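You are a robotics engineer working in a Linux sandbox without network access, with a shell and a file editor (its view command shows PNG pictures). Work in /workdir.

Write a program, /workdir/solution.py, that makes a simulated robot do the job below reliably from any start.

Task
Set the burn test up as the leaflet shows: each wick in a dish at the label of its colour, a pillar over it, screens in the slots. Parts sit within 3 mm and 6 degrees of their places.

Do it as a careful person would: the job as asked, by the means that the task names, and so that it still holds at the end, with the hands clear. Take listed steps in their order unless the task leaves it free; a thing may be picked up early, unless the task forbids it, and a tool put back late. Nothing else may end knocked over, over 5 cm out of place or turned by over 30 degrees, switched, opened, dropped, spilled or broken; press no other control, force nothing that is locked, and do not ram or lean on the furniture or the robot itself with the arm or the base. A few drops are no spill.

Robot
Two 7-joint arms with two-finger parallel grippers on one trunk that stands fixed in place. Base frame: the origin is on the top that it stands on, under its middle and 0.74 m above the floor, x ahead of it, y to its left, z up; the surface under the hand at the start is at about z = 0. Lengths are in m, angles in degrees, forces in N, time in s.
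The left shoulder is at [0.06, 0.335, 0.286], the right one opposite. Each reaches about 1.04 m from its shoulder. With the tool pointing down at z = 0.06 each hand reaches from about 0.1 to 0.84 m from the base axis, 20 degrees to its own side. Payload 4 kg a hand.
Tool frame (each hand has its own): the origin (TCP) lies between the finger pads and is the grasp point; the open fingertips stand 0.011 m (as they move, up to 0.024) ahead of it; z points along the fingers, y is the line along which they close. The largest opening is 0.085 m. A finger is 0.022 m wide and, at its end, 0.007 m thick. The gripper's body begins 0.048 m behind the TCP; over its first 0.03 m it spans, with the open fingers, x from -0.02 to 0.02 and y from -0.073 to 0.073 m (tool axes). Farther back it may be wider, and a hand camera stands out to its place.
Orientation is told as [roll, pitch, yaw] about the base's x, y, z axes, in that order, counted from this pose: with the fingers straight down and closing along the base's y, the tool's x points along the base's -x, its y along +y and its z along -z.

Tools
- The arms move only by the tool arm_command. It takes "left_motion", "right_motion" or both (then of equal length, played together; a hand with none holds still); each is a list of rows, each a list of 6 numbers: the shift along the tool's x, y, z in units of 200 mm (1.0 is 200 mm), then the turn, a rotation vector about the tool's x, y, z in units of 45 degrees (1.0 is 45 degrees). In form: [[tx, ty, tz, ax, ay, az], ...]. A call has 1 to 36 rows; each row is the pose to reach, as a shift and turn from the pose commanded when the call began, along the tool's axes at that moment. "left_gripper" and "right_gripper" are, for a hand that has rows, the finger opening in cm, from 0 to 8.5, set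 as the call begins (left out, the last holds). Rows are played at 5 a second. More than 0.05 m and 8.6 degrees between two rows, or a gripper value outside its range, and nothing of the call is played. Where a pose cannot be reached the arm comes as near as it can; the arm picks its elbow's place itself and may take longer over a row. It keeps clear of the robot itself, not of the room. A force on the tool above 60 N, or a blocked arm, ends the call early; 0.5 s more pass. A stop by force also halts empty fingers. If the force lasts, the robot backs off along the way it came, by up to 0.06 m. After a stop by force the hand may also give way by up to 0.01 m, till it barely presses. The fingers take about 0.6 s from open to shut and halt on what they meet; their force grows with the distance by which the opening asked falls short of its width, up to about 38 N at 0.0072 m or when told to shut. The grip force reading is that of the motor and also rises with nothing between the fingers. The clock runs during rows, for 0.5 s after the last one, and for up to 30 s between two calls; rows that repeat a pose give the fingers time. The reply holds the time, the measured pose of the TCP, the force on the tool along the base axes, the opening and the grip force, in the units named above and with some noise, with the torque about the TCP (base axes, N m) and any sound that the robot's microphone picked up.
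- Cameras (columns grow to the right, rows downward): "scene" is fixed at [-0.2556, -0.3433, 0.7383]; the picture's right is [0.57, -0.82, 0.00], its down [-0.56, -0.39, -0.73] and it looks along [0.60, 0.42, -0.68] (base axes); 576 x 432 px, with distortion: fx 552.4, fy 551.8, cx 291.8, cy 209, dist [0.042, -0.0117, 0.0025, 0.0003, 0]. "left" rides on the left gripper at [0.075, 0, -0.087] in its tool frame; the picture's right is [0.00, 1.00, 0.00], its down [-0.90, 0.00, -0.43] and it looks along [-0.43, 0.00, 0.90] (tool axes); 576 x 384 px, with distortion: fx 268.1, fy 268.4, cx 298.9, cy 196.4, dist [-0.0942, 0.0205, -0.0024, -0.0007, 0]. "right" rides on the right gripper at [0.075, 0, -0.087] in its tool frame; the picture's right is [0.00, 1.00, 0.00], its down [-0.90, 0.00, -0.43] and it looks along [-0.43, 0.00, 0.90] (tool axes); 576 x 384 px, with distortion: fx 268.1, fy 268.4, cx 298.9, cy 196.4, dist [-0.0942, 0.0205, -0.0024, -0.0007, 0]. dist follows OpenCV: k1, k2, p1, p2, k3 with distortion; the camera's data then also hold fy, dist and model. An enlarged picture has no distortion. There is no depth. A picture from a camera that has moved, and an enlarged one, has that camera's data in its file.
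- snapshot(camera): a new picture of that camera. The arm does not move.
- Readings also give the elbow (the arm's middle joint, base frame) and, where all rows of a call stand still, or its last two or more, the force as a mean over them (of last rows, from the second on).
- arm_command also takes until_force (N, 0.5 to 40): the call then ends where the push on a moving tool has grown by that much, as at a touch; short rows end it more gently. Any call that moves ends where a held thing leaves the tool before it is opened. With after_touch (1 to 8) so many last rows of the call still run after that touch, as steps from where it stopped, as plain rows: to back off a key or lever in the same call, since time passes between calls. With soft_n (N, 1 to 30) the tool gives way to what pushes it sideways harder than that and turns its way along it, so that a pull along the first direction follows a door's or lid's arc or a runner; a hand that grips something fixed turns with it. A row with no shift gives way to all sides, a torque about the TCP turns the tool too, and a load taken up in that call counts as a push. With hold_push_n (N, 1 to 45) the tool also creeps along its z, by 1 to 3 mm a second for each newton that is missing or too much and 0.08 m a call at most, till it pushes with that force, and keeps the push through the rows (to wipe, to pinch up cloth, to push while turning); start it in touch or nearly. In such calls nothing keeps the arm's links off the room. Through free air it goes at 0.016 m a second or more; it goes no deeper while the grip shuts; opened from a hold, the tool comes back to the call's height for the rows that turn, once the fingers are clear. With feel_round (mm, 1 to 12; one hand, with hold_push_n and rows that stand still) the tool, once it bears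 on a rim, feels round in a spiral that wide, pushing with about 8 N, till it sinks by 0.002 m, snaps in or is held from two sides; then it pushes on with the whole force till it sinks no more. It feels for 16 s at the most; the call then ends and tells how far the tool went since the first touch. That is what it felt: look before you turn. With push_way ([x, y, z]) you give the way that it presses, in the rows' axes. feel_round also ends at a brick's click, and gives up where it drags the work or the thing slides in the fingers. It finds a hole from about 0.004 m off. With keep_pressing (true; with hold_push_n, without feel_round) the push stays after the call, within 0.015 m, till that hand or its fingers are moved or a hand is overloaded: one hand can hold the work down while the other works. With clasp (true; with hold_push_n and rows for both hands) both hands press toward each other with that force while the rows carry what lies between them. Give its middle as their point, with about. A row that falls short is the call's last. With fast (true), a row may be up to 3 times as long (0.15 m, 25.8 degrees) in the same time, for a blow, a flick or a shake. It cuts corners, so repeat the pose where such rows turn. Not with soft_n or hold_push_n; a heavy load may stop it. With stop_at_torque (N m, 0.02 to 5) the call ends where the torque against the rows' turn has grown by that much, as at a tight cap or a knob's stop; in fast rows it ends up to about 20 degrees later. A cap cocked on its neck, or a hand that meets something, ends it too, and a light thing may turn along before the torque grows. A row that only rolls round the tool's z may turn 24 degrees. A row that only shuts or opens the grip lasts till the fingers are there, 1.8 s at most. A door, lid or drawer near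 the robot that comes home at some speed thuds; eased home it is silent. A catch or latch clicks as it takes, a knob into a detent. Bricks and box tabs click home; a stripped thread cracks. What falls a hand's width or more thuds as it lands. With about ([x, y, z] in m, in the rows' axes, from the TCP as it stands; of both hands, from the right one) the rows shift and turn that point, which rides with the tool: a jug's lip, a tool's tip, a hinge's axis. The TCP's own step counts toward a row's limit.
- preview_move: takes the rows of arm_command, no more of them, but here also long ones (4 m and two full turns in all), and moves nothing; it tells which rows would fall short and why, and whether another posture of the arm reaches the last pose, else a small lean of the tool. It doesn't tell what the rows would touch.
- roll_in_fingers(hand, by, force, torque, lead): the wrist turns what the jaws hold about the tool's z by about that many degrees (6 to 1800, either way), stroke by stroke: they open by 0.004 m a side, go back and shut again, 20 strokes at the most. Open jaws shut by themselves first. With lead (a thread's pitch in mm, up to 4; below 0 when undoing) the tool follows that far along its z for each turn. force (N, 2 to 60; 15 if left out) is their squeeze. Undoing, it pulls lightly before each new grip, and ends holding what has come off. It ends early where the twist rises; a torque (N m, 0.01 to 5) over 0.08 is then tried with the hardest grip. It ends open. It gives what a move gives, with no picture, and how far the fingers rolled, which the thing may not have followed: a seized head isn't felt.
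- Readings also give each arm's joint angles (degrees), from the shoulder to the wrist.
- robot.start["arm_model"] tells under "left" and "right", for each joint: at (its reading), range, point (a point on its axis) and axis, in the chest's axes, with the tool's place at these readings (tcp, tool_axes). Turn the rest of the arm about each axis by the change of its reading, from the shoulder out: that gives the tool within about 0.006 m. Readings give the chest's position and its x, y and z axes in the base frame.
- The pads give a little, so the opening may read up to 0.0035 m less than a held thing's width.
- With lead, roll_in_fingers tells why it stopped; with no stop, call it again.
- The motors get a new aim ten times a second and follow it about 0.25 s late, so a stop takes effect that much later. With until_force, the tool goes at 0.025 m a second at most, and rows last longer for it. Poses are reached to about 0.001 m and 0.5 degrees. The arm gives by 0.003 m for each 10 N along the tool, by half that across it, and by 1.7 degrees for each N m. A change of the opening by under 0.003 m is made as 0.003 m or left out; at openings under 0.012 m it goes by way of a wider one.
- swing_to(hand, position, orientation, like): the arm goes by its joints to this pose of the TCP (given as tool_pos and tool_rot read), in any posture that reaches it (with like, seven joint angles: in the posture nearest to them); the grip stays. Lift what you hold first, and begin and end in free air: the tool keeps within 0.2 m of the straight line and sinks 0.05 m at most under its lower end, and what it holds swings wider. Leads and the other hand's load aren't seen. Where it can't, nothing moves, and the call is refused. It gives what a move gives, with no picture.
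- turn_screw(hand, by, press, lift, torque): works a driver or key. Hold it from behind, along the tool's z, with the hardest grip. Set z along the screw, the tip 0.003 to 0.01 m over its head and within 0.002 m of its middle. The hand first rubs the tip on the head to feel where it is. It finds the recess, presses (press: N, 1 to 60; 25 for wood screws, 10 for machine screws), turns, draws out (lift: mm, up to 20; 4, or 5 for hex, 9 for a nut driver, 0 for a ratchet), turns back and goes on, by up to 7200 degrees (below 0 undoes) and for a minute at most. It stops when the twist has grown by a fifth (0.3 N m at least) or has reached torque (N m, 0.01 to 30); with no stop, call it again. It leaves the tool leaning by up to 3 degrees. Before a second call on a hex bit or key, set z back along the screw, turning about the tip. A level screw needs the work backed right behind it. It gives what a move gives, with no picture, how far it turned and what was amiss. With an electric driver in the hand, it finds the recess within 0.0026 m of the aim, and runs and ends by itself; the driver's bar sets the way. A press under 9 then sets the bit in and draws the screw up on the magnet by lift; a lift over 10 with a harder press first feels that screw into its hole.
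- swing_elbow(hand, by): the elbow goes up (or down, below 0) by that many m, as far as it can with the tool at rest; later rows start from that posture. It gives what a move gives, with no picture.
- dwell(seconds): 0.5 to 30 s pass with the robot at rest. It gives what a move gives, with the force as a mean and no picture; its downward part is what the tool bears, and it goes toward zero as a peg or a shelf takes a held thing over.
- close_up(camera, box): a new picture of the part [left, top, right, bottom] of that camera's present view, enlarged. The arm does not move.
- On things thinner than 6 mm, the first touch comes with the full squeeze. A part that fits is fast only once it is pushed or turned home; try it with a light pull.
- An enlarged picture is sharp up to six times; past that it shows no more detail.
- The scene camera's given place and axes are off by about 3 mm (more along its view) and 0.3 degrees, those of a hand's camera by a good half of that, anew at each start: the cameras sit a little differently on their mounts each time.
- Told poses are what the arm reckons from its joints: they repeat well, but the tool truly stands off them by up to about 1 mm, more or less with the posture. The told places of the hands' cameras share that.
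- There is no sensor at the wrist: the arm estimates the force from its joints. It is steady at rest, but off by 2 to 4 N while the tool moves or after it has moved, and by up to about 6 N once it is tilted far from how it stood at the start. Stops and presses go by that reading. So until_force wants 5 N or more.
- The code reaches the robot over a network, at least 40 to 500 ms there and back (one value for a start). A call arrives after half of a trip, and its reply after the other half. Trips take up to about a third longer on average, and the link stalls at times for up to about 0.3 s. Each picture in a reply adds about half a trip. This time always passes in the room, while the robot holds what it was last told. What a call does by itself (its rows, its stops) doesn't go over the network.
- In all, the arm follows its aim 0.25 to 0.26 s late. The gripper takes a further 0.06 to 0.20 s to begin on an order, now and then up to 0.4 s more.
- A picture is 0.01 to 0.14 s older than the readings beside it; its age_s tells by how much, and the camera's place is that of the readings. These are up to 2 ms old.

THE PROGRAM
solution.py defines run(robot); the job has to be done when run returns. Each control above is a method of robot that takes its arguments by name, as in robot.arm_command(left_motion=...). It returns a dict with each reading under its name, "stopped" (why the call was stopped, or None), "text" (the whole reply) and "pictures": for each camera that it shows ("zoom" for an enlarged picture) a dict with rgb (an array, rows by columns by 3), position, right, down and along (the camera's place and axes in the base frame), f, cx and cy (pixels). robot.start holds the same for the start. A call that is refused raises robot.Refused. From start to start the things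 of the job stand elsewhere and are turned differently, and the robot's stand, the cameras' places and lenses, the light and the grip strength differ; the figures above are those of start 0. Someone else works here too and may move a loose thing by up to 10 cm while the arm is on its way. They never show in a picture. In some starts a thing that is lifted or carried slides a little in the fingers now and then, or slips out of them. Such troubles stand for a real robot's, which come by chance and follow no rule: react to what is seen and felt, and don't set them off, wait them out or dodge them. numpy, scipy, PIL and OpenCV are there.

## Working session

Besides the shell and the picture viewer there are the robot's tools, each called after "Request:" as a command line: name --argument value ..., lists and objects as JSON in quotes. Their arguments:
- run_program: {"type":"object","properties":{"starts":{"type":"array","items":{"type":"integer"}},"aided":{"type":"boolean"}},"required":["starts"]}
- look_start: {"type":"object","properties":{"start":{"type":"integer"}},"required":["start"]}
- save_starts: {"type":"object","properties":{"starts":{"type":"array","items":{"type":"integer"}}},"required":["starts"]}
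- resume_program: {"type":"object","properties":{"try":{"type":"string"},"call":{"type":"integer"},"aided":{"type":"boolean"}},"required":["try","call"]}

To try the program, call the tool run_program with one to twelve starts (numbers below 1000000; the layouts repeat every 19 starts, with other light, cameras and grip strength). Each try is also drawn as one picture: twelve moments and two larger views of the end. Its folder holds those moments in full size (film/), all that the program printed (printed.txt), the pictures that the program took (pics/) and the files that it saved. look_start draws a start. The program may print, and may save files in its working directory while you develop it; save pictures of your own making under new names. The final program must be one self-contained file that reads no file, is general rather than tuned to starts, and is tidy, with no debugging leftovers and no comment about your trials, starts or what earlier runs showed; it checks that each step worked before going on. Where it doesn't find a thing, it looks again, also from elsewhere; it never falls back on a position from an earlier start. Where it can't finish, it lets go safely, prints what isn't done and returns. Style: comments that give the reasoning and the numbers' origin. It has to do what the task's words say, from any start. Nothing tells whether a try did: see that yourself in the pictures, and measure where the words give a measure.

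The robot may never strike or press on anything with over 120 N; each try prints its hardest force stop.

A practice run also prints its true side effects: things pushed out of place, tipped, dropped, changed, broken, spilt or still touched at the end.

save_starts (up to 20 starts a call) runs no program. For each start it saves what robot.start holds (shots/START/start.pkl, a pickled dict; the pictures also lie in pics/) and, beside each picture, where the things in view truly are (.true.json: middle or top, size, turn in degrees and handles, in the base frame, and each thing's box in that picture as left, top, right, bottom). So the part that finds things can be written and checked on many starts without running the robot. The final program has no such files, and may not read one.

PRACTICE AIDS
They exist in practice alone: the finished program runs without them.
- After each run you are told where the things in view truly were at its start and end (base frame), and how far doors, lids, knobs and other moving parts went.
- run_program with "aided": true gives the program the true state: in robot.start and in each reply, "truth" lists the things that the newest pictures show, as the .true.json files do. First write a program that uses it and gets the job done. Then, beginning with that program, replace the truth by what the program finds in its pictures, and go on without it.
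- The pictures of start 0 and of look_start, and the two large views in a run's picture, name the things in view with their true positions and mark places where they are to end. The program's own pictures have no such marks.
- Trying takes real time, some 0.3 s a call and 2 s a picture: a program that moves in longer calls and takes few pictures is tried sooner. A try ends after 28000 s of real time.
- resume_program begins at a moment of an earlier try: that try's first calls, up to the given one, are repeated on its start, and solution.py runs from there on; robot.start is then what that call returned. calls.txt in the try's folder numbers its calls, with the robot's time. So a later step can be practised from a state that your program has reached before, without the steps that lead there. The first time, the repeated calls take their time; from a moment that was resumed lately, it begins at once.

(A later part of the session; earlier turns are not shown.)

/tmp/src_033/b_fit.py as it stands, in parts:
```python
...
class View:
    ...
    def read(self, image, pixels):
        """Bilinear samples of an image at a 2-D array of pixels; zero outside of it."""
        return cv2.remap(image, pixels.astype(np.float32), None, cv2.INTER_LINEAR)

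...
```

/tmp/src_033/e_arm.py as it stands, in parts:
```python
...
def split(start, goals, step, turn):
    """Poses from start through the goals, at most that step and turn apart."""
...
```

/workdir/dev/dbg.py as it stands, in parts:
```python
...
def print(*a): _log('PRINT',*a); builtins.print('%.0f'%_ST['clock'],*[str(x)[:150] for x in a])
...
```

View /workdir/runs/033_start108/film.png

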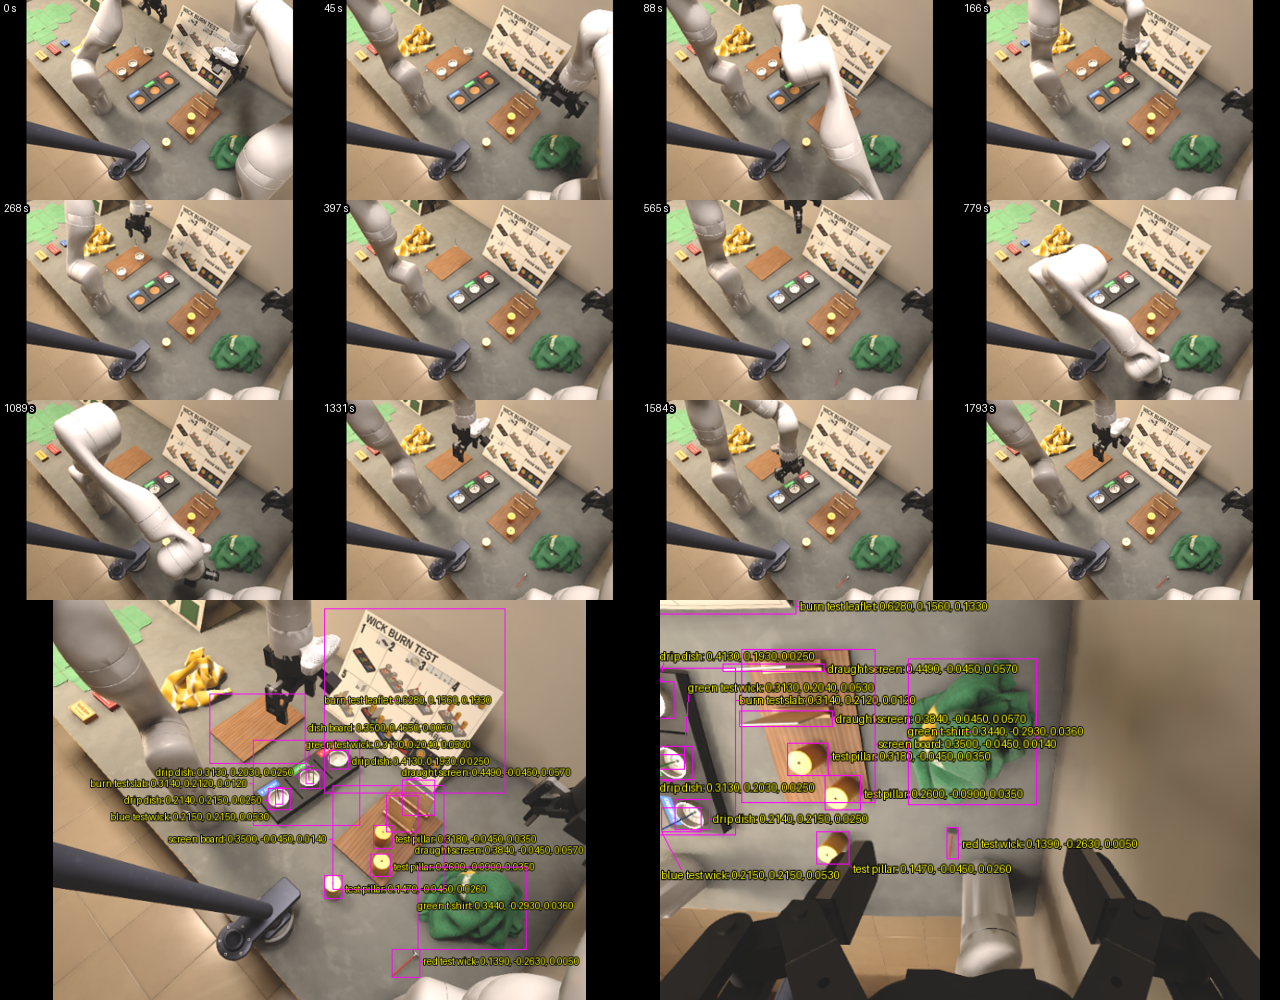

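```bash
cd /workdir; python3 - <<'E'
import glob,re,numpy as np
rows=[]
for f in sorted(glob.glob('runs/0*/log.txt')):
    if int(f.split('/')[1][:3])<27: continue
    L=open(f).read().split('\n'); cur=None
    for i,l in enumerate(L):
        m=re.search(r'PLAN (.*?) (left|right) lean (-?\d+) tilt (\d+)',l)
        if m: cur=dict(run=f.split('/')[1],kind=m[1].split()[-1],lean=int(m[3]),tilt=int(m[4]),e=[],touch=False,hand=m[2][0],n=0) if 'STATION' not in l else None
        if not cur: continue
        m=re.search(r'mv#\d+ . \[.*?\] e \[(.*?)\] (\S+)deg',l)
        if m:
            if 'TOUCH' in l and not cur['n']: cur['touch']=True
            cur['last']=(np.array(m[1].split(),float),cur.get('last',(0,0))[0])
        if 'lower ->' in l: cur['n']+=1; cur['low']=float(l.split()[-1]); cur['e']=cur['last']
        m=re.search(r'moved \[(.*?)\] (\S+)deg.*CHECK',l)
        if m and cur['n']: cur['chk']=(m[1],float(m[2])); cur['askew']='askew' in L[i+1]; rows.append(cur); cur=None
for kind in ('wick','dish','pillar','screen'):
  for t in (False,True):
    R=[r for r in rows if r['kind']==kind and r['touch']==t]
    if R:
        e=np.array([np.hypot(*r['e'][1][:2]) for r in R]); print(kind,'touch' if t else 'plain',len(R),'askew',sum(r['askew'] for r in R),'retry',sum(r['n']>(2 if kind=='screen' else 1) for r in R),'e xy',np.percentile(e,[50,90,100]).round(1))
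for r in rows:
    if r['kind']=='wick' and (r['touch'] or r['askew']) or r['kind']=='dish' and r['askew']: print(r['run'],r['kind'],r['hand'],r['lean'],r['tilt'],'T' if r['touch'] else '-','n',r['n'],'low',r['low'],r['e'][1],r['e'][0],r['chk'],'ASKEW' if r['askew'] else '')
E
```

```text
wick plain 98 askew 2 retry 0 e xy [0.4 0.8 1.1]
wick touch 51 askew 8 retry 2 e xy [0.4 1.1 2.6]
dish plain 70 askew 0 retry 0 e xy [0.4 0.7 1. ]
dish touch 70 askew 2 retry 0 e xy [0.4 0.6 0.9]
pillar plain 118 askew 0 retry 0 e xy [0.4 0.7 1. ]
pillar touch 24 askew 2 retry 2 e xy [0.4 0.7 0.9]
screen plain 87 askew 0 retry 0 e xy [0.8 1.4 2.5]
screen touch 3 askew 0 retry 3 e xy [1.1 1.2 1.2]
027_start58 wick l 10 0 T n 1 low 0.9 [ 0.9 -0.2  0.5] [0.1 0.3 3.5] (' 0.5 -0.1  0.5', 0.2) 
027_start58 wick l 20 0 T n 1 low -0.6 [-0.2  0.7  0.5] [0.  0.7 1.8] (' 1.  -0.5  0.6', 0.1) 
027_start58 wick l 60 97 T n 1 low 0.4 [-1.2  0.1 -0.3] [-0.8 -0.4  1.9] ('-0.1  0.1  0.8', 0.0) 
027_start59 wick l 60 98 T n 1 low 0.6 [ 0.8 -0.5 -1.5] [ 0.4 -0.6  1. ] ('-2.6 -0.6  1. ', 10.2) ASKEW
027_start60 wick r 60 98 T n 1 low 0.7 [ 0.5 -0.2 -0. ] [1.2 0.7 2.7] (' 1.3 -1.8  1.4', 7.6) ASKEW
027_start61 wick l 20 0 T n 1 low -0.7 [ 0.6 -0.3  0.3] [-0.  -0.3  1.7] ('1.2 0.3 0.3', 0.2) 
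027_start63 wick l 50 97 T n 1 low -0.6 [ 0.1  0.6 -1. ] [ 0.6 -0.4  0.4] ('0.4 0.2 0.9', 0.1) 
027_start64 wick l 0 0 T n 1 low 1.2 [ 0.1 -0.3 -0.1] [-0.1  0.3  3.1] ('0.3 0.3 0.4', 0.2) 
027_start64 wick l 10 0 T n 1 low -0.6 [ 0.  -0.2 -0.2] [ 0.2 -0.1  1.1] (' 0.6 -0.9  0.4', 0.3) 
027_start66 wick l 10 0 T n 1 low -0.6 [-0.2  0.3  0.7] [-0.2 -0.1  2. ] ('0.  0.3 0.7', 0.1) 
028_start63 wick l 50 97 T n 1 low -0.5 [-0.4  0.2 -0.6] [-0.1 -0.2  1.1] ('-0.3  0.4  0.7', 0.1) 
028_start67 wick l 40 98 T n 1 low 0.3 [ 0.  -0.1 -1.9] [ 0.1 -0.3  0.4] ('-0.9  0.3  0.5', 0.1) 
028_start67 wick l 20 0 T n 1 low -0.4 [-0.2 -0.2  0.7] [-0.   0.1  2.3] (' 0.4 -1.   0.6', 0.2) 
028_start69 wick l 50 97 T n 1 low -0.3 [-0.3  0.2  1. ] [ 0.4 -0.2  2.5] (' 0.3 -0.6  0.6', 0.1) 
028_start70 wick l 60 95 T n 1 low 0.5 [ 0.1 -0.8 -0.6] [ 0.6 -0.2  1.9] ('-0.1  0.2  0.6', 0.0) 
028_start71 wick l 20 0 T n 1 low -0.8 [ 0.1  0.  -0.2] [0.2 0.1 1. ] ('-0.1 -0.9  0.4', 0.1) 
028_start72 wick l 60 97 T n 1 low -0.6 [ 0.7 -0.6 -0.1] [1.2 0.1 1.3] (' 0.2 -0.1  0.2', 0.0) 
028_start73 wick l 10 0 T n 1 low 0.4 [ 0.1  0.3 -0.1] [0.  0.1 2.4] ('1.2 0.2 0.7', 0.3) 
028_start73 wick l 10 0 T n 1 low -0.2 [-0.1  0.3 -0. ] [-0.6 -0.1  1.8] (' 1.  -0.5  0.3', 0.4) 
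028_start75 wick r 60 98 T n 1 low 1.0 [ 0.1 -0.1 -0. ] [0.2 0.3 3. ] ('-2.   1.2  1.5', 10.2) ASKEW
031_start76 wick l 50 94 T n 1 low -0.2 [ 0.1 -0.1 -0.3] [ 0.1 -0.2  1.4] ('-2.   0.2  1.4', 9.1) ASKEW
031_start77 wick l 10 0 - n 1 low -2.7 [-0.1 -0.7  0.5] [-0.5  0.2 -0.2] ('-2.4  0.2  1.5', 11.4) ASKEW
031_start77 wick r 10 11 T n 1 low 1.1 [-0.2  0.2 -0.4] [0.2 0.5 2.6] ('-0.6 -1.1  0.6', 0.4) 
031_start77 wick l 20 0 T n 2 low -0.5 [-0.5  0.5 -0.3] [-0.7  0.5  1.2] (' 0.7 -0.5  0. ', 0.5) 
031_start80 wick l 60 98 T n 1 low -1.3 [-0.1  0.  -0.4] [0.5 0.1 0.3] ('-0.7 -0.7 -0.1', 0.0) 
031_start80 wick l 20 0 T n 1 low 0.8 [-0.1 -0.2  0.3] [-0.3  0.2  3.2] ('-0.1  0.3  0.3', 0.3) 
031_start86 wick l 60 97 T n 1 low 0.7 [0.5 0.3 0.2] [0.5 0.1 2.8] ('-1.  -1.9  1.4', 12.9) ASKEW
031_start86 wick l 40 98 T n 1 low 0.1 [-0.  -0.3 -1. ] [ 0.4 -0.2  1.1] ('-2.4  1.7  0.3', 9.7) ASKEW
031_start86 wick l 20 0 T n 1 low -0.8 [ 0.  -0.4 -0.1] [0.3 0.3 1.1] (' 0.6 -0.7 -0.1', 0.3) 
031_start88 wick l 50 97 T n 1 low 0.9 [-2.4 -1.1 -0. ] [-1.4 -1.7  2.8] ('-0.7 -1.   1. ', 0.0) 
031_start88 wick l 10 0 T n 1 low -0.0 [ 0.  -0.2 -0.1] [0.  0.4 1.8] (' 1.1 -0.4  0.3', 0.2) 
031_start91 wick l 60 97 T n 1 low -0.1 [ 0.7 -0.8 -1.9] [ 0.3 -0.3 -0.1] (' 0.9 -0.8  1.2', 0.1) 
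031_start91 wick l 20 0 T n 1 low -0.6 [-0.1 -0.4  0.1] [0.  0.1 1.5] (' 0.7 -0.7  1.1', 0.1) 
032_start5 wick l 10 0 T n 1 low 0.3 [-0.6 -0.2 -0. ] [-0.3  0.2  2.3] (' 0.4 -0.7  0.4', 0.4) 
032_start5 wick l 20 0 T n 1 low -0.5 [-0.2  0.3  0. ] [0.2 0.3 1.5] (' 0.9 -0.6  0.3', 0.3) 
032_start7 wick l 10 0 T n 1 low -0.4 [0.1 0.1 0.1] [0.4 0.3 1.7] ('1.2 0.2 0.9', 0.2) 
033_start101 dish l 10 0 T n 1 low 4.4 [-0.3  0.8  0.3] [-1.4  1.6  6.7] (' 0.3 -0.2  4.7', 11.2) ASKEW
033_start101 wick l 50 97 T n 1 low 0.4 [-0.2  0.3  0.4] [-0.7  0.5  2.8] (' 0.8 -0.9  0.2', 0.3) 
033_start101 wick l 0 0 T n 1 low 0.9 [-0.3 -0.  -0.3] [-0.4  0.9  2.6] (' 0.9 -0.6  0.1', 0.7) 
033_start105 wick l 60 97 T n 1 low 0.3 [-0.3 -0.1  0.6] [-0.3  0.3  2.9] ('-0.6 -1.9  1.6', 11.2) ASKEW
033_start105 wick l 20 0 T n 1 low -1.0 [ 0.4 -0.5  0.3] [-0.1  0.5  1.2] ('-0.1 -0.8  0.6', 0.3) 
033_start105 wick l 40 98 T n 1 low 0.7 [ 0.1 -0.  -0.5] [ 0.4 -0.3  2.1] ('-0.4 -0.5  0.2', 0.6) 
033_start105 wick l 40 98 T n 1 low -0.4 [-0.9  0.3 -0.9] [-0.9  0.4  0.7] ('-1.  -0.5  0.4', 0.0) 
033_start107 wick l 50 97 T n 1 low -0.7 [-0.6  0.3 -0.3] [ 0.4 -0.2  0.9] ('-0.5  0.6  0.3', 0.2) 
033_start108 wick l 60 97 T n 2 low 1.0 [-0.4  0.1  0.3] [0.1 0.5 3.3] ('-0.1  0.1  0.1', 0.6) 
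033_start110 dish r -20 0 T n 1 low 4.9 [ 0.   0.4 -0.2] [-0.3 -0.2  6.7] ('-0.4  1.2  5.3', 12.3) ASKEW
033_start110 wick l 60 97 T n 1 low -0.8 [ 1.7 -0.6 -1. ] [ 1.4 -0.4  0.1] ('0.4 0.2 0.6', 0.3) 
033_start112 wick l 10 0 T n 1 low -0.1 [-0.4  0.2  0.5] [0.2 0.5 2.4] ('0.9 0.6 0.7', 0.3) 
033_start113 wick r 60 98 T n 1 low 0.3 [ 0.6 -0.9  0.1] [ 1.2 -0.9  2.4] ('-0.8 -0.2  0.2', 0.1) 
033_start95 wick l 60 98 T n 1 low 1.3 [-1.  -0.5  0. ] [-0.2 -0.9  3.1] ('-0.4 -2.5  0.7', 9.7) ASKEW
033_start96 wick l 20 0 T n 1 low -1.2 [-0.  -0.4  0.1] [-0.1  0.2  1. ] ('0.7 0.9 0.3', 0.3) 
033_start97 wick l 50 97 T n 1 low -0.0 [-0.8 -0.7  0.3] [-1.1  0.3  2.1] (' 0.2 -0.5  0.1', 0.1) 
033_start98 wick r 60 98 - n 1 low 0.6 [-0.  -0.1 -0.1] [ 0.3 -0.1  2.4] (' 0.4 -2.8  2.2', 10.4) ASKEW
033_start99 wick l 20 0 T n 1 low 0.5 [-0.  -0.1  0.5] [-0.2  0.5  3. ] ('-0.1 -0.7  0.5', 0.4) 
033_start99 wick l 20 0 T n 1 low 0.3 [-0.2  0.5 -0. ] [-0.2  0.7  2.3] ('0.6 0.  0. ', 0.4) 
```

```bash
cd /workdir; wc -l src/*; cat src/f_plan.py
```

```text
  176 src/a_head.py
  296 src/b_fit.py
  339 src/c_find.py
  134 src/d_room.py
  166 src/e_arm.py
  381 src/f_plan.py
  429 src/g_job.py
 1921 total


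# ---------------------------------------------------------------------------------------------
# Planning how a part gets to its place
# ---------------------------------------------------------------------------------------------
@dataclass
class Grip:
    """Openings: to go round the part, to hold it, and the part's width. lowest is the height of the
    pads' lowest corner over the part's foot, for a standing and for a lying part."""
    wide: float
    shut: float
    width: float
    lowest: tuple

    @property
    def boxes(self):
        return hand_boxes(self.width, self.wide)


# 7 mm to each side leaves room for errors; 4 mm under the width squeezes with about 20 N. The pads
# stay 1.5 mm over the slab with a dish and 6 mm over the dish with a pillar. A wick or a screen is
# held by its top 25 to 30 mm; a lying wick nearer to its tab, where the stem is clear of the ground.
GRIPS = {"dish": Grip(68 * MM, 50 * MM, 54 * MM, (10.5 * MM, 10.5 * MM)),
         "wick": Grip(18 * MM, 0, 2.7 * MM, (44 * MM, 23 * MM)),
         "pillar": Grip(52 * MM, 34 * MM, 38 * MM, (26 * MM, 19 * MM)),
         "screen": Grip(18 * MM, 0, 3 * MM, (65 * MM, 65 * MM))}
# A fallen screen is taken by its long edges, a little below its middle: its top stays free.
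EDGE_GRIP = Grip(OPEN, 70 * MM, 80 * MM, (25 * MM, 25 * MM))
HOVER = 50 * MM  # this far back along the tool, the camera has the part in the middle of its picture
WITHDRAWN = 120 * MM  # this far back, a level hand rises clear of one that has taken over its screen
SWING_HEIGHTS = (0.16, 0.22, 0.28, 0.34)  # the lowest clears all parts, the highest the leaflet too
FLOOR = 1 * MM  # kept under the fingertips
# Kept round each box of the hand (pads, finger backs, knuckles, links, twice; the body) and the arm.
BOX_MARGINS, LINK_MARGIN = np.array([0.5, 0.5, 2, 3] * 2 + [6] * len(BODY_BOXES)) * MM, 12 * MM
BOX_GRID = np.array(list(itertools.product((0, 0.5, 1), repeat=3)))
TIPS = [0, 1, 4, 5]


def grip_of(part):
    return EDGE_GRIP if part.fallen else GRIPS[part.kind]


def lies(pose):
    """Whether a part lies flat. A wick that has toppled in its dish leans on the rim at 70 degrees."""
    return tilt_of(pose) > 80


def backed(tool, distance=HOVER):
    return shifted(tool, -distance * tool[:3, 2])


def raised(tool, height):
    return shifted(tool, UP * max(height - tool[2, 3], 0))


def spun(part):
    """The poses that look the same, as the part is round or, a screen, alike on both sides and at
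    both ends. Those of a round part begin with one that has its y level."""
    if part.kind == "screen":
        end_for_end = [part.pose @ pose_of(UP * HEIGHT["screen"], about("x", 180))] if part.fallen else []
        return [pose @ pose_of(turn=about("z", spin)) for pose in [part.pose, *end_for_end] for spin in (0, 180)]
    first = np.degrees(np.arctan2(part.pose[2, 1], part.pose[2, 0]))
    return [part.pose @ pose_of(turn=about("z", spin)) for spin in first + np.arange(0, 360, 15)]


def corner_first(target, depth, inset=4 * MM, lean=12):
    """A screen that leans in its plane, with its corner on the camera's side that deep in the slot
    and that far from where it ends up. At 12 degrees the other corner is 17 mm higher."""
    corner = np.array([-HALF["screen"], 0, 0])
    shift = [inset, 0, SLAB_TOP - SEATED["screen"] - depth]
    return target @ pose_of(corner + shift, about("y", -lean)) @ pose_of(-corner)


def poised(kind, target):
    """A part 5 mm over the first thing that it has to pass on its way to the target."""
    if kind == "screen":
        return corner_first(target, -5 * MM)
    return shifted(target, (ENTRY[kind] + 5 * MM - SEATED[kind]) * UP)


def hand_boxes(shut, wide):
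    return np.concatenate([finger_boxes(shut, wide), BODY_BOXES])


def box_points(boxes):
    return boxes[:, :1] + BOX_GRID * np.diff(boxes, axis=1)


def box_distances(boxes, points):
    outside = np.maximum(np.maximum(boxes[:, :1] - points, points - boxes[:, 1:]), 0)
    return np.linalg.norm(outside, axis=2)


def grasp_of(room, part, pose, lean):
    """The tool's pose in the frame of the part, spun to that pose, or None.
    The fingers close along the part's y, or level across a fallen screen. The tool leans by lean
    about that line, and the part's axis runs through the end of the pads."""
    grip, up = grip_of(part), pose[2, :3]
    tip, turn = tip_of(grip.width), TOOL_DOWN @ about("y", -lean)
    if part.fallen:
        turn = about("z", 90) @ turn
        turn = least_turn(turn[:, 1], turn[:, 1] - (turn[:, 1] @ up) * up) @ turn
    # Leaning by over 60 degrees, or with one finger above the other, the hand would be in the table.
    rise = up - (up @ turn[:, 1]) * turn[:, 1]
    if angle_between(turn[:, 2], -up) > 60 or np.linalg.norm(rise) < 0.9:
        return None
    square_end = grip.lowest[int(lies(pose))] + PAD_HALF * (abs(turn[2, 0]) + abs(turn[2, 2]))
    if tilt_of(pose) > 135:  # it stands on its head
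        square_end = HEIGHT[part.kind] - square_end
    grasp = pose_of(square_end * UP - (tip - PAD_HALF) * turn[:, 2], turn)
    lines = np.arange(0, HEIGHT[part.kind], 0.5 * MM)[None, :, None] * UP
    if part.fallen:
        lines = lines + np.array([-1, 1])[:, None, None] * [HALF["screen"], 0, 0]
        grasp = shifted(grasp, -up * HALF["screen"] * abs(up[0]))  # down to its lower edge
    # Where the ground is in the way, the tool rises in the plane of the pads.
    pads = box_points(grip.boxes[TIPS])
    grasp = shifted(grasp, rise / (rise @ rise) * max(FLOOR - room.clearance(place(pose @ grasp, pads)).min(), 0))
    # A grip on under 6 mm of the part's length would be a hinge. What is seen up to 1.5 mm beyond
    # fingertips on the ground is still in reach. But pads that get less than 2.5 mm past the middle
    # of a stem or an edge only hold it if their ends lie along it.
    across, _, ahead = np.moveaxis(place(inverse(grasp), lines), -1, 0)
    held = (np.abs(across) < PAD_HALF) & (ahead < tip + 1.5 * MM) & (ahead > tip - 38 * MM)
    firm = held.sum(axis=1).min() * 0.5 * MM >= 6 * MM and (abs(lean) == 90 or tip - ahead[held].min() > 2.5 * MM)
    return grasp if firm else None


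def lean_cost(lean):
    return (lean / 60) ** 2 + abs(lean) / 120


@dataclass
class Plan:
    """source and target are the part's poses, spun so that the same grasp fits both."""
    arm: Arm
    part: Part
    goal: Part
    lean: float
    source: np.ndarray
    target: np.ndarray
    grasp: np.ndarray
    cost: float
    carry: list = None
    onward: "Plan" = None  # of the other hand, if it takes the part over at the target

    @property
    def grip(self):
        return grip_of(self.part)


class Space:
    """The room with all that stands in it, as one arm has to mind it. other holds the spheres of the other arm."""

    def __init__(self, room, arm, other, parts):
        self.room, self.arm, self.parts = room, arm, parts
        self.things = np.vstack([POST, other, *map(spheres_of, parts)])
        self.near_hand = np.vstack([self.things, arm.column()])

    def spare(self, tool, joints, boxes):
        """The least clearance of hand and arm beyond their margins."""
        to_room = self.room.clearance(place(tool, box_points(boxes))).min(axis=1) - BOX_MARGINS
        # Fingertips are meant to come close to the ground.
        to_room[TIPS] = np.where(to_room[TIPS] > 0, 1, to_room[TIPS])
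        local = place(inverse(tool), self.near_hand[:, :3])
        near = gap_between(local, -0.08 * UP) < 0.16 + self.near_hand[:, 3]
        to_things = (box_distances(boxes, local[near]) - self.near_hand[near, 3]).min(axis=1, initial=1) - BOX_MARGINS
        links = self.arm.links(joints)[:, :3]
        to_links = min(self.room.clearance(links).min(), least_gap(links, self.things))
        return min(to_room.min(), to_things.min(), to_links - LINK_R - LINK_MARGIN)

    def load_spare(self, kind, pose):
        """The least clearance of a carried part."""
        points = place(pose, HULLS[kind])
        return min(self.room.clearance(points).min(), least_gap(points, self.near_hand))

    def cost(self, tool, boxes):
        """How awkward a pose is: a tight fit weighs most, then joints near their ends, then lean."""
        joints = self.arm.posture(tool)
        spare = -1 if joints is None else self.spare(tool, joints, boxes)
        if spare < 0:
            return np.inf
        strain = np.sum(((2 * joints - JOINT_LOW - JOINT_HIGH) / (JOINT_HIGH - JOINT_LOW)) ** 6)
        return (4 * max(1 - spare / (12 * MM), 0) ** 2 + strain + (abs(joints[2]) + 0.2 * abs(joints[6])) / 180
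                + lean_cost(angle_between(tool[:3, 2], -UP)))

    def trace(self, joints, goals, boxes):
        """The joints after rows through these poses, or None if there is no free way to their end."""
        if joints is None:
            return None
        for pose in split(self.arm.forward(joints)[0], goals, 0.015, 8):
            joints = self.arm.toward(joints, pose)
            if not self.arm.allows(joints) or self.spare(pose, joints, boxes) < 0:
                return None
        return joints

    def carry(self, plan, height):
        """Poses that lift the part to that height and take it, level, over its target, or None.
        They follow an even turn of all joints, which keeps them inside their ranges."""
        def levelled(tool):
            return shifted(tool, UP * (height - place(tool @ inverse(plan.grasp), HULLS[plan.part.kind])[:, 2].min()))

        ends = [self.arm.posture(levelled(pose @ plan.grasp)) for pose in (plan.source, plan.target)]
        if any(joints is None for joints in ends):
            return None
        count = int(np.abs(ends[1] - ends[0]).max() / 4) + 2
        poses = [levelled(self.arm.forward(joints)[0]) for joints in np.linspace(*ends, count)]
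        # 16 mm allows for a part that has slid down or turned a little in the fingers.
        way = split(poses[0] @ inverse(plan.grasp), poses @ inverse(plan.grasp), 10 * MM, 6)
        free = all(self.load_spare(plan.part.kind, pose) > 16 * MM for pose in reversed(way))
        return poses if free else None

    def route(self, goal):
        """How the open hand gets to a pose: it rises to start, swings to end with the joints like,
        and comes down. Returns these three for the lowest way that is free, or None."""
        arm, boxes, shares = self.arm, hand_boxes(OPEN, OPEN), np.linspace(0, 1, 21)[1:]
        for first, second in sorted(itertools.product(SWING_HEIGHTS, repeat=2), key=sum):
            start, end = raised(arm.aim, first), raised(goal, second)
            like, risen = arm.posture(end), arm.joints
            if like is None or self.trace(like, [goal], boxes) is None:
                continue
            for pose in split(arm.tool, [start], 0.03, 10):
                risen = arm.toward(risen, pose)
            # A swing turns all joints evenly, unless the tool would then sink by over 0.05 m or stray by
            # over 0.2 m. Near or past those limits its way is not known, so both ends have to be high.
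            postures = risen + shares[:, None] * (like - risen)
            tools = np.array([arm.forward(joints)[0] for joints in postures])
            straight = np.linspace(start[:3, 3], end[:3, 3], 21)
            lower_end, astray = straight[:, 2].min(), cdist(tools[:, :3, 3], straight).min(axis=1).max()
            if lower_end < SWING_HEIGHTS[-2] - MM and (tools[:, 2, 3].min() < lower_end - 0.04 or astray > 0.18):
                continue
            # The turn is only roughly even: midway it gets 15 mm more room.
            if all(self.spare(tool, joints, boxes) > 60 * MM * share * (1 - share)
                   for tool, joints, share in zip(tools, postures, shares)):
                return start, end, like
        return None

    def rehearse(self, plan):
        """Whether the whole move is free; it takes the lowest way, as what slips then falls least."""
        kind, pick, put = plan.part.kind, plan.source @ plan.grasp, plan.target @ plan.grasp
        boxes, opened = plan.grip.boxes, hand_boxes(plan.grip.wide, OPEN)
        first = self.arm.posture(raised(backed(pick), SWING_HEIGHTS[0]))
        holding = self.trace(self.trace(first, [backed(pick)], opened), [pick], boxes)
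        heights = np.array([45, 60, 80, 105, 130, 160, 200]) * MM
        if kind == "pillar" and plan.part.middle[2] > SLAB_TOP + HALF[kind]:  # it may hide a wick
            heights = heights[heights > ENTRY[kind]]
        for height in heights if holding is not None else []:
            plan.carry = self.carry(plan, height)
            if plan.carry:
                way = [*plan.carry, poised(kind, plan.target) @ plan.grasp, put, backed(put)]
                let_go = self.trace(holding, way, boxes)
                if self.trace(let_go, [raised(backed(put), SWING_HEIGHTS[0])], opened) is not None:
                    return self.route(backed(pick)) is not None
        return False


def best_plan(spaces, parts, goals):
    """The least awkward way to take one of the parts to a goal of its colour, or None.
    spaces(part) gives each arm's Space without that part."""
    def least_cost(option):
        part, lean = option
        at_goal = min(lean_cost(abs(lean) - tilt_of(goal.pose)) for goal in goals)
        return lean_cost(abs(lean) - tilt_of(part.pose)) + at_goal

    def cheapest(options):
        return sorted(options, key=lambda option: option[0])[:3]

    best, best_cost = None, np.inf
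    for part, lean in sorted(itertools.product(parts, range(-170, 181, 10)), key=least_cost):
        # Joints and clearances always add 0.3 or more to what the lean costs.
        if least_cost((part, lean)) + 0.3 >= best_cost:
            break
        # Leaning the other way, the shut fingers would hide a thin part's foot from the camera.
        if lean < 0 and part.kind in ("wick", "screen") and not (part.fallen or lies(goals[0].pose)):
            continue
        # At these leans the camera sees a pillar's foot too close beside its top to tell the rims apart.
        if lean in (-20, -30) and part.kind == "pillar":
            continue
        boxes = grip_of(part).boxes
        for space in spaces(part):
            grasps = [(source, grasp_of(space.room, part, source, lean)) for source in spun(part)]
            picks = cheapest((space.cost(source @ grasp, boxes), source, grasp)
                             for source, grasp in grasps if grasp is not None)
            if not picks or picks[0][0] + 0.3 >= best_cost:
                continue
            puts = cheapest((space.cost(target @ picks[0][2], boxes), goal, target)
                            for goal in goals if goal.colour == part.colour for target in spun(goal))
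            for (pick_cost, source, grasp), (put_cost, goal, target) in itertools.product(picks, puts):
                plan = Plan(space.arm, part, goal, lean, source, target, grasp, pick_cost + put_cost)
                if plan.cost < best_cost and space.rehearse(plan):
                    best, best_cost = plan, plan.cost
    return best


def free_spots(space):
    """Up to five points with the most free ground round them."""
    heights = space.room.heights
    cells = cell_point(*np.indices(PLAN_SHAPE), heights)
    taken = (heights > BOARD_TOP) | (space.room.clearance(cells + 5 * MM * UP) < 0)
    taken[cell_of(space.near_hand[space.near_hand[:, 2] < 0.15])] = True
    flat = ~grown(heights != ndimage.maximum_filter(heights, 3), 50 * MM)
    # Both arms reach well to between 0.25 and 0.5 m from the robot's middle.
    handy = flat & (cells[..., 0] > 0.15) & (np.abs(np.linalg.norm(cells[..., :2], axis=-1) - 0.38) < 0.13)
    free = ndimage.distance_transform_edt(~taken) * CELL * handy
    for _ in range(5):
        spot = cells[np.unravel_index(np.argmax(free), PLAN_SHAPE)]
        if free.max() < 50 * MM:
            return
        free[gap_between(cells, spot) < 0.12] = 0
        yield spot


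def stations(space, part):
    """For each free spot, the poses in which a round part could be put by there, upright or lying."""
    slope = LYING_WICK_SLOPE if part.kind == "wick" else 0
    axes = [UP, *unit(about("z", np.arange(0, 360, 45))[:, :, 0] - slope * UP)]
    for spot in free_spots(space):
        poses = [pose_of(spot, least_turn(UP, axis)) for axis in axes]
        poses = [shifted(pose, UP * (spot[2] - place(pose, HULLS[part.kind])[:, 2].min())) for pose in poses]
        yield [space.room.rested(Part(part.kind, pose, part.colour)) for pose in poses]


def just_over(station):
    """The goal for a station: 1 mm higher, so that fingers which reach down to the ground at the
    source have room there too. The last bit is felt."""
    return Part(station.kind, shifted(station.pose, MM * UP), station.colour)


def roundabout_plan(spaces, part, goals):
    """A first move to a station from which the part can go to a goal, at once or else by way of a
    second station; or None."""
    if not best_plan(spaces, [part], [part]):
        return None  # it can't even be lifted
    around = spaces(part)
    spots = list(stations(around[0], part))
    handy = []
    for _ in range(2):
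        for choices in spots:
            onward = [best_plan(lambda _: around, [station], goals) for station in choices if station not in handy]
            for second in sorted(filter(None, onward), key=lambda plan: plan.cost):
                first = best_plan(spaces, [part], [just_over(second.part)])
                if first:
                    return first
                handy.append(second.part)
        if not handy:
            break
        goals = [just_over(station) for station in handy]
    return None


def relay_plan(spaces, part, goals):
    """Held upright by its edges, a fallen screen has the hand level, and there is no room for that
    at the slab. So one hand holds it up over free ground and the other takes it over by its faces."""
    around = spaces(part)
    for height, spot, (giver, taker) in itertools.product((0.06, 0.13), free_spots(around[0]), (around, around[::-1])):
        choices = [Part(part.kind, pose_of(spot + height * UP, about("z", heading))) for heading in range(0, 180, 30)]
        first = best_plan(lambda _: [giver], [part], choices)
        second = first and best_plan(lambda _: [taker], [first.goal], goals)
        if second:
            holding = first.target @ first.grasp
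            beside = Space(taker.room, taker.arm, giver.arm.spheres(holding), taker.parts)
            withdraws = giver.cost(backed(holding, WITHDRAWN), EDGE_GRIP.boxes) < np.inf
            if withdraws and beside.route(second.source @ second.grasp):
                first.onward = second
                return first
    return None


def aside_plan(spaces, part):
    """A move to any station, or None."""
    plans = (best_plan(spaces, [part], list(map(just_over, choices))) for choices in stations(spaces(part)[0], part))
    return next(filter(None, plans), None)


def next_plan(spaces, parts, goals):
    """A lying part needs more room at its place, so it goes before its neighbours if it can."""
    relays = (relay_plan(spaces, part, goals) for part in parts if part.fallen)
    plan = next(filter(None, relays), None)
    for lying in (True, False):
        group = [part for part in parts if lies(part.pose) == lying and not part.fallen]
        detours = (roundabout_plan(spaces, part, goals) for part in group if part.kind != "screen")
        plan = plan or best_plan(spaces, group, goals) or next(filter(None, detours), None)
    return plan
```

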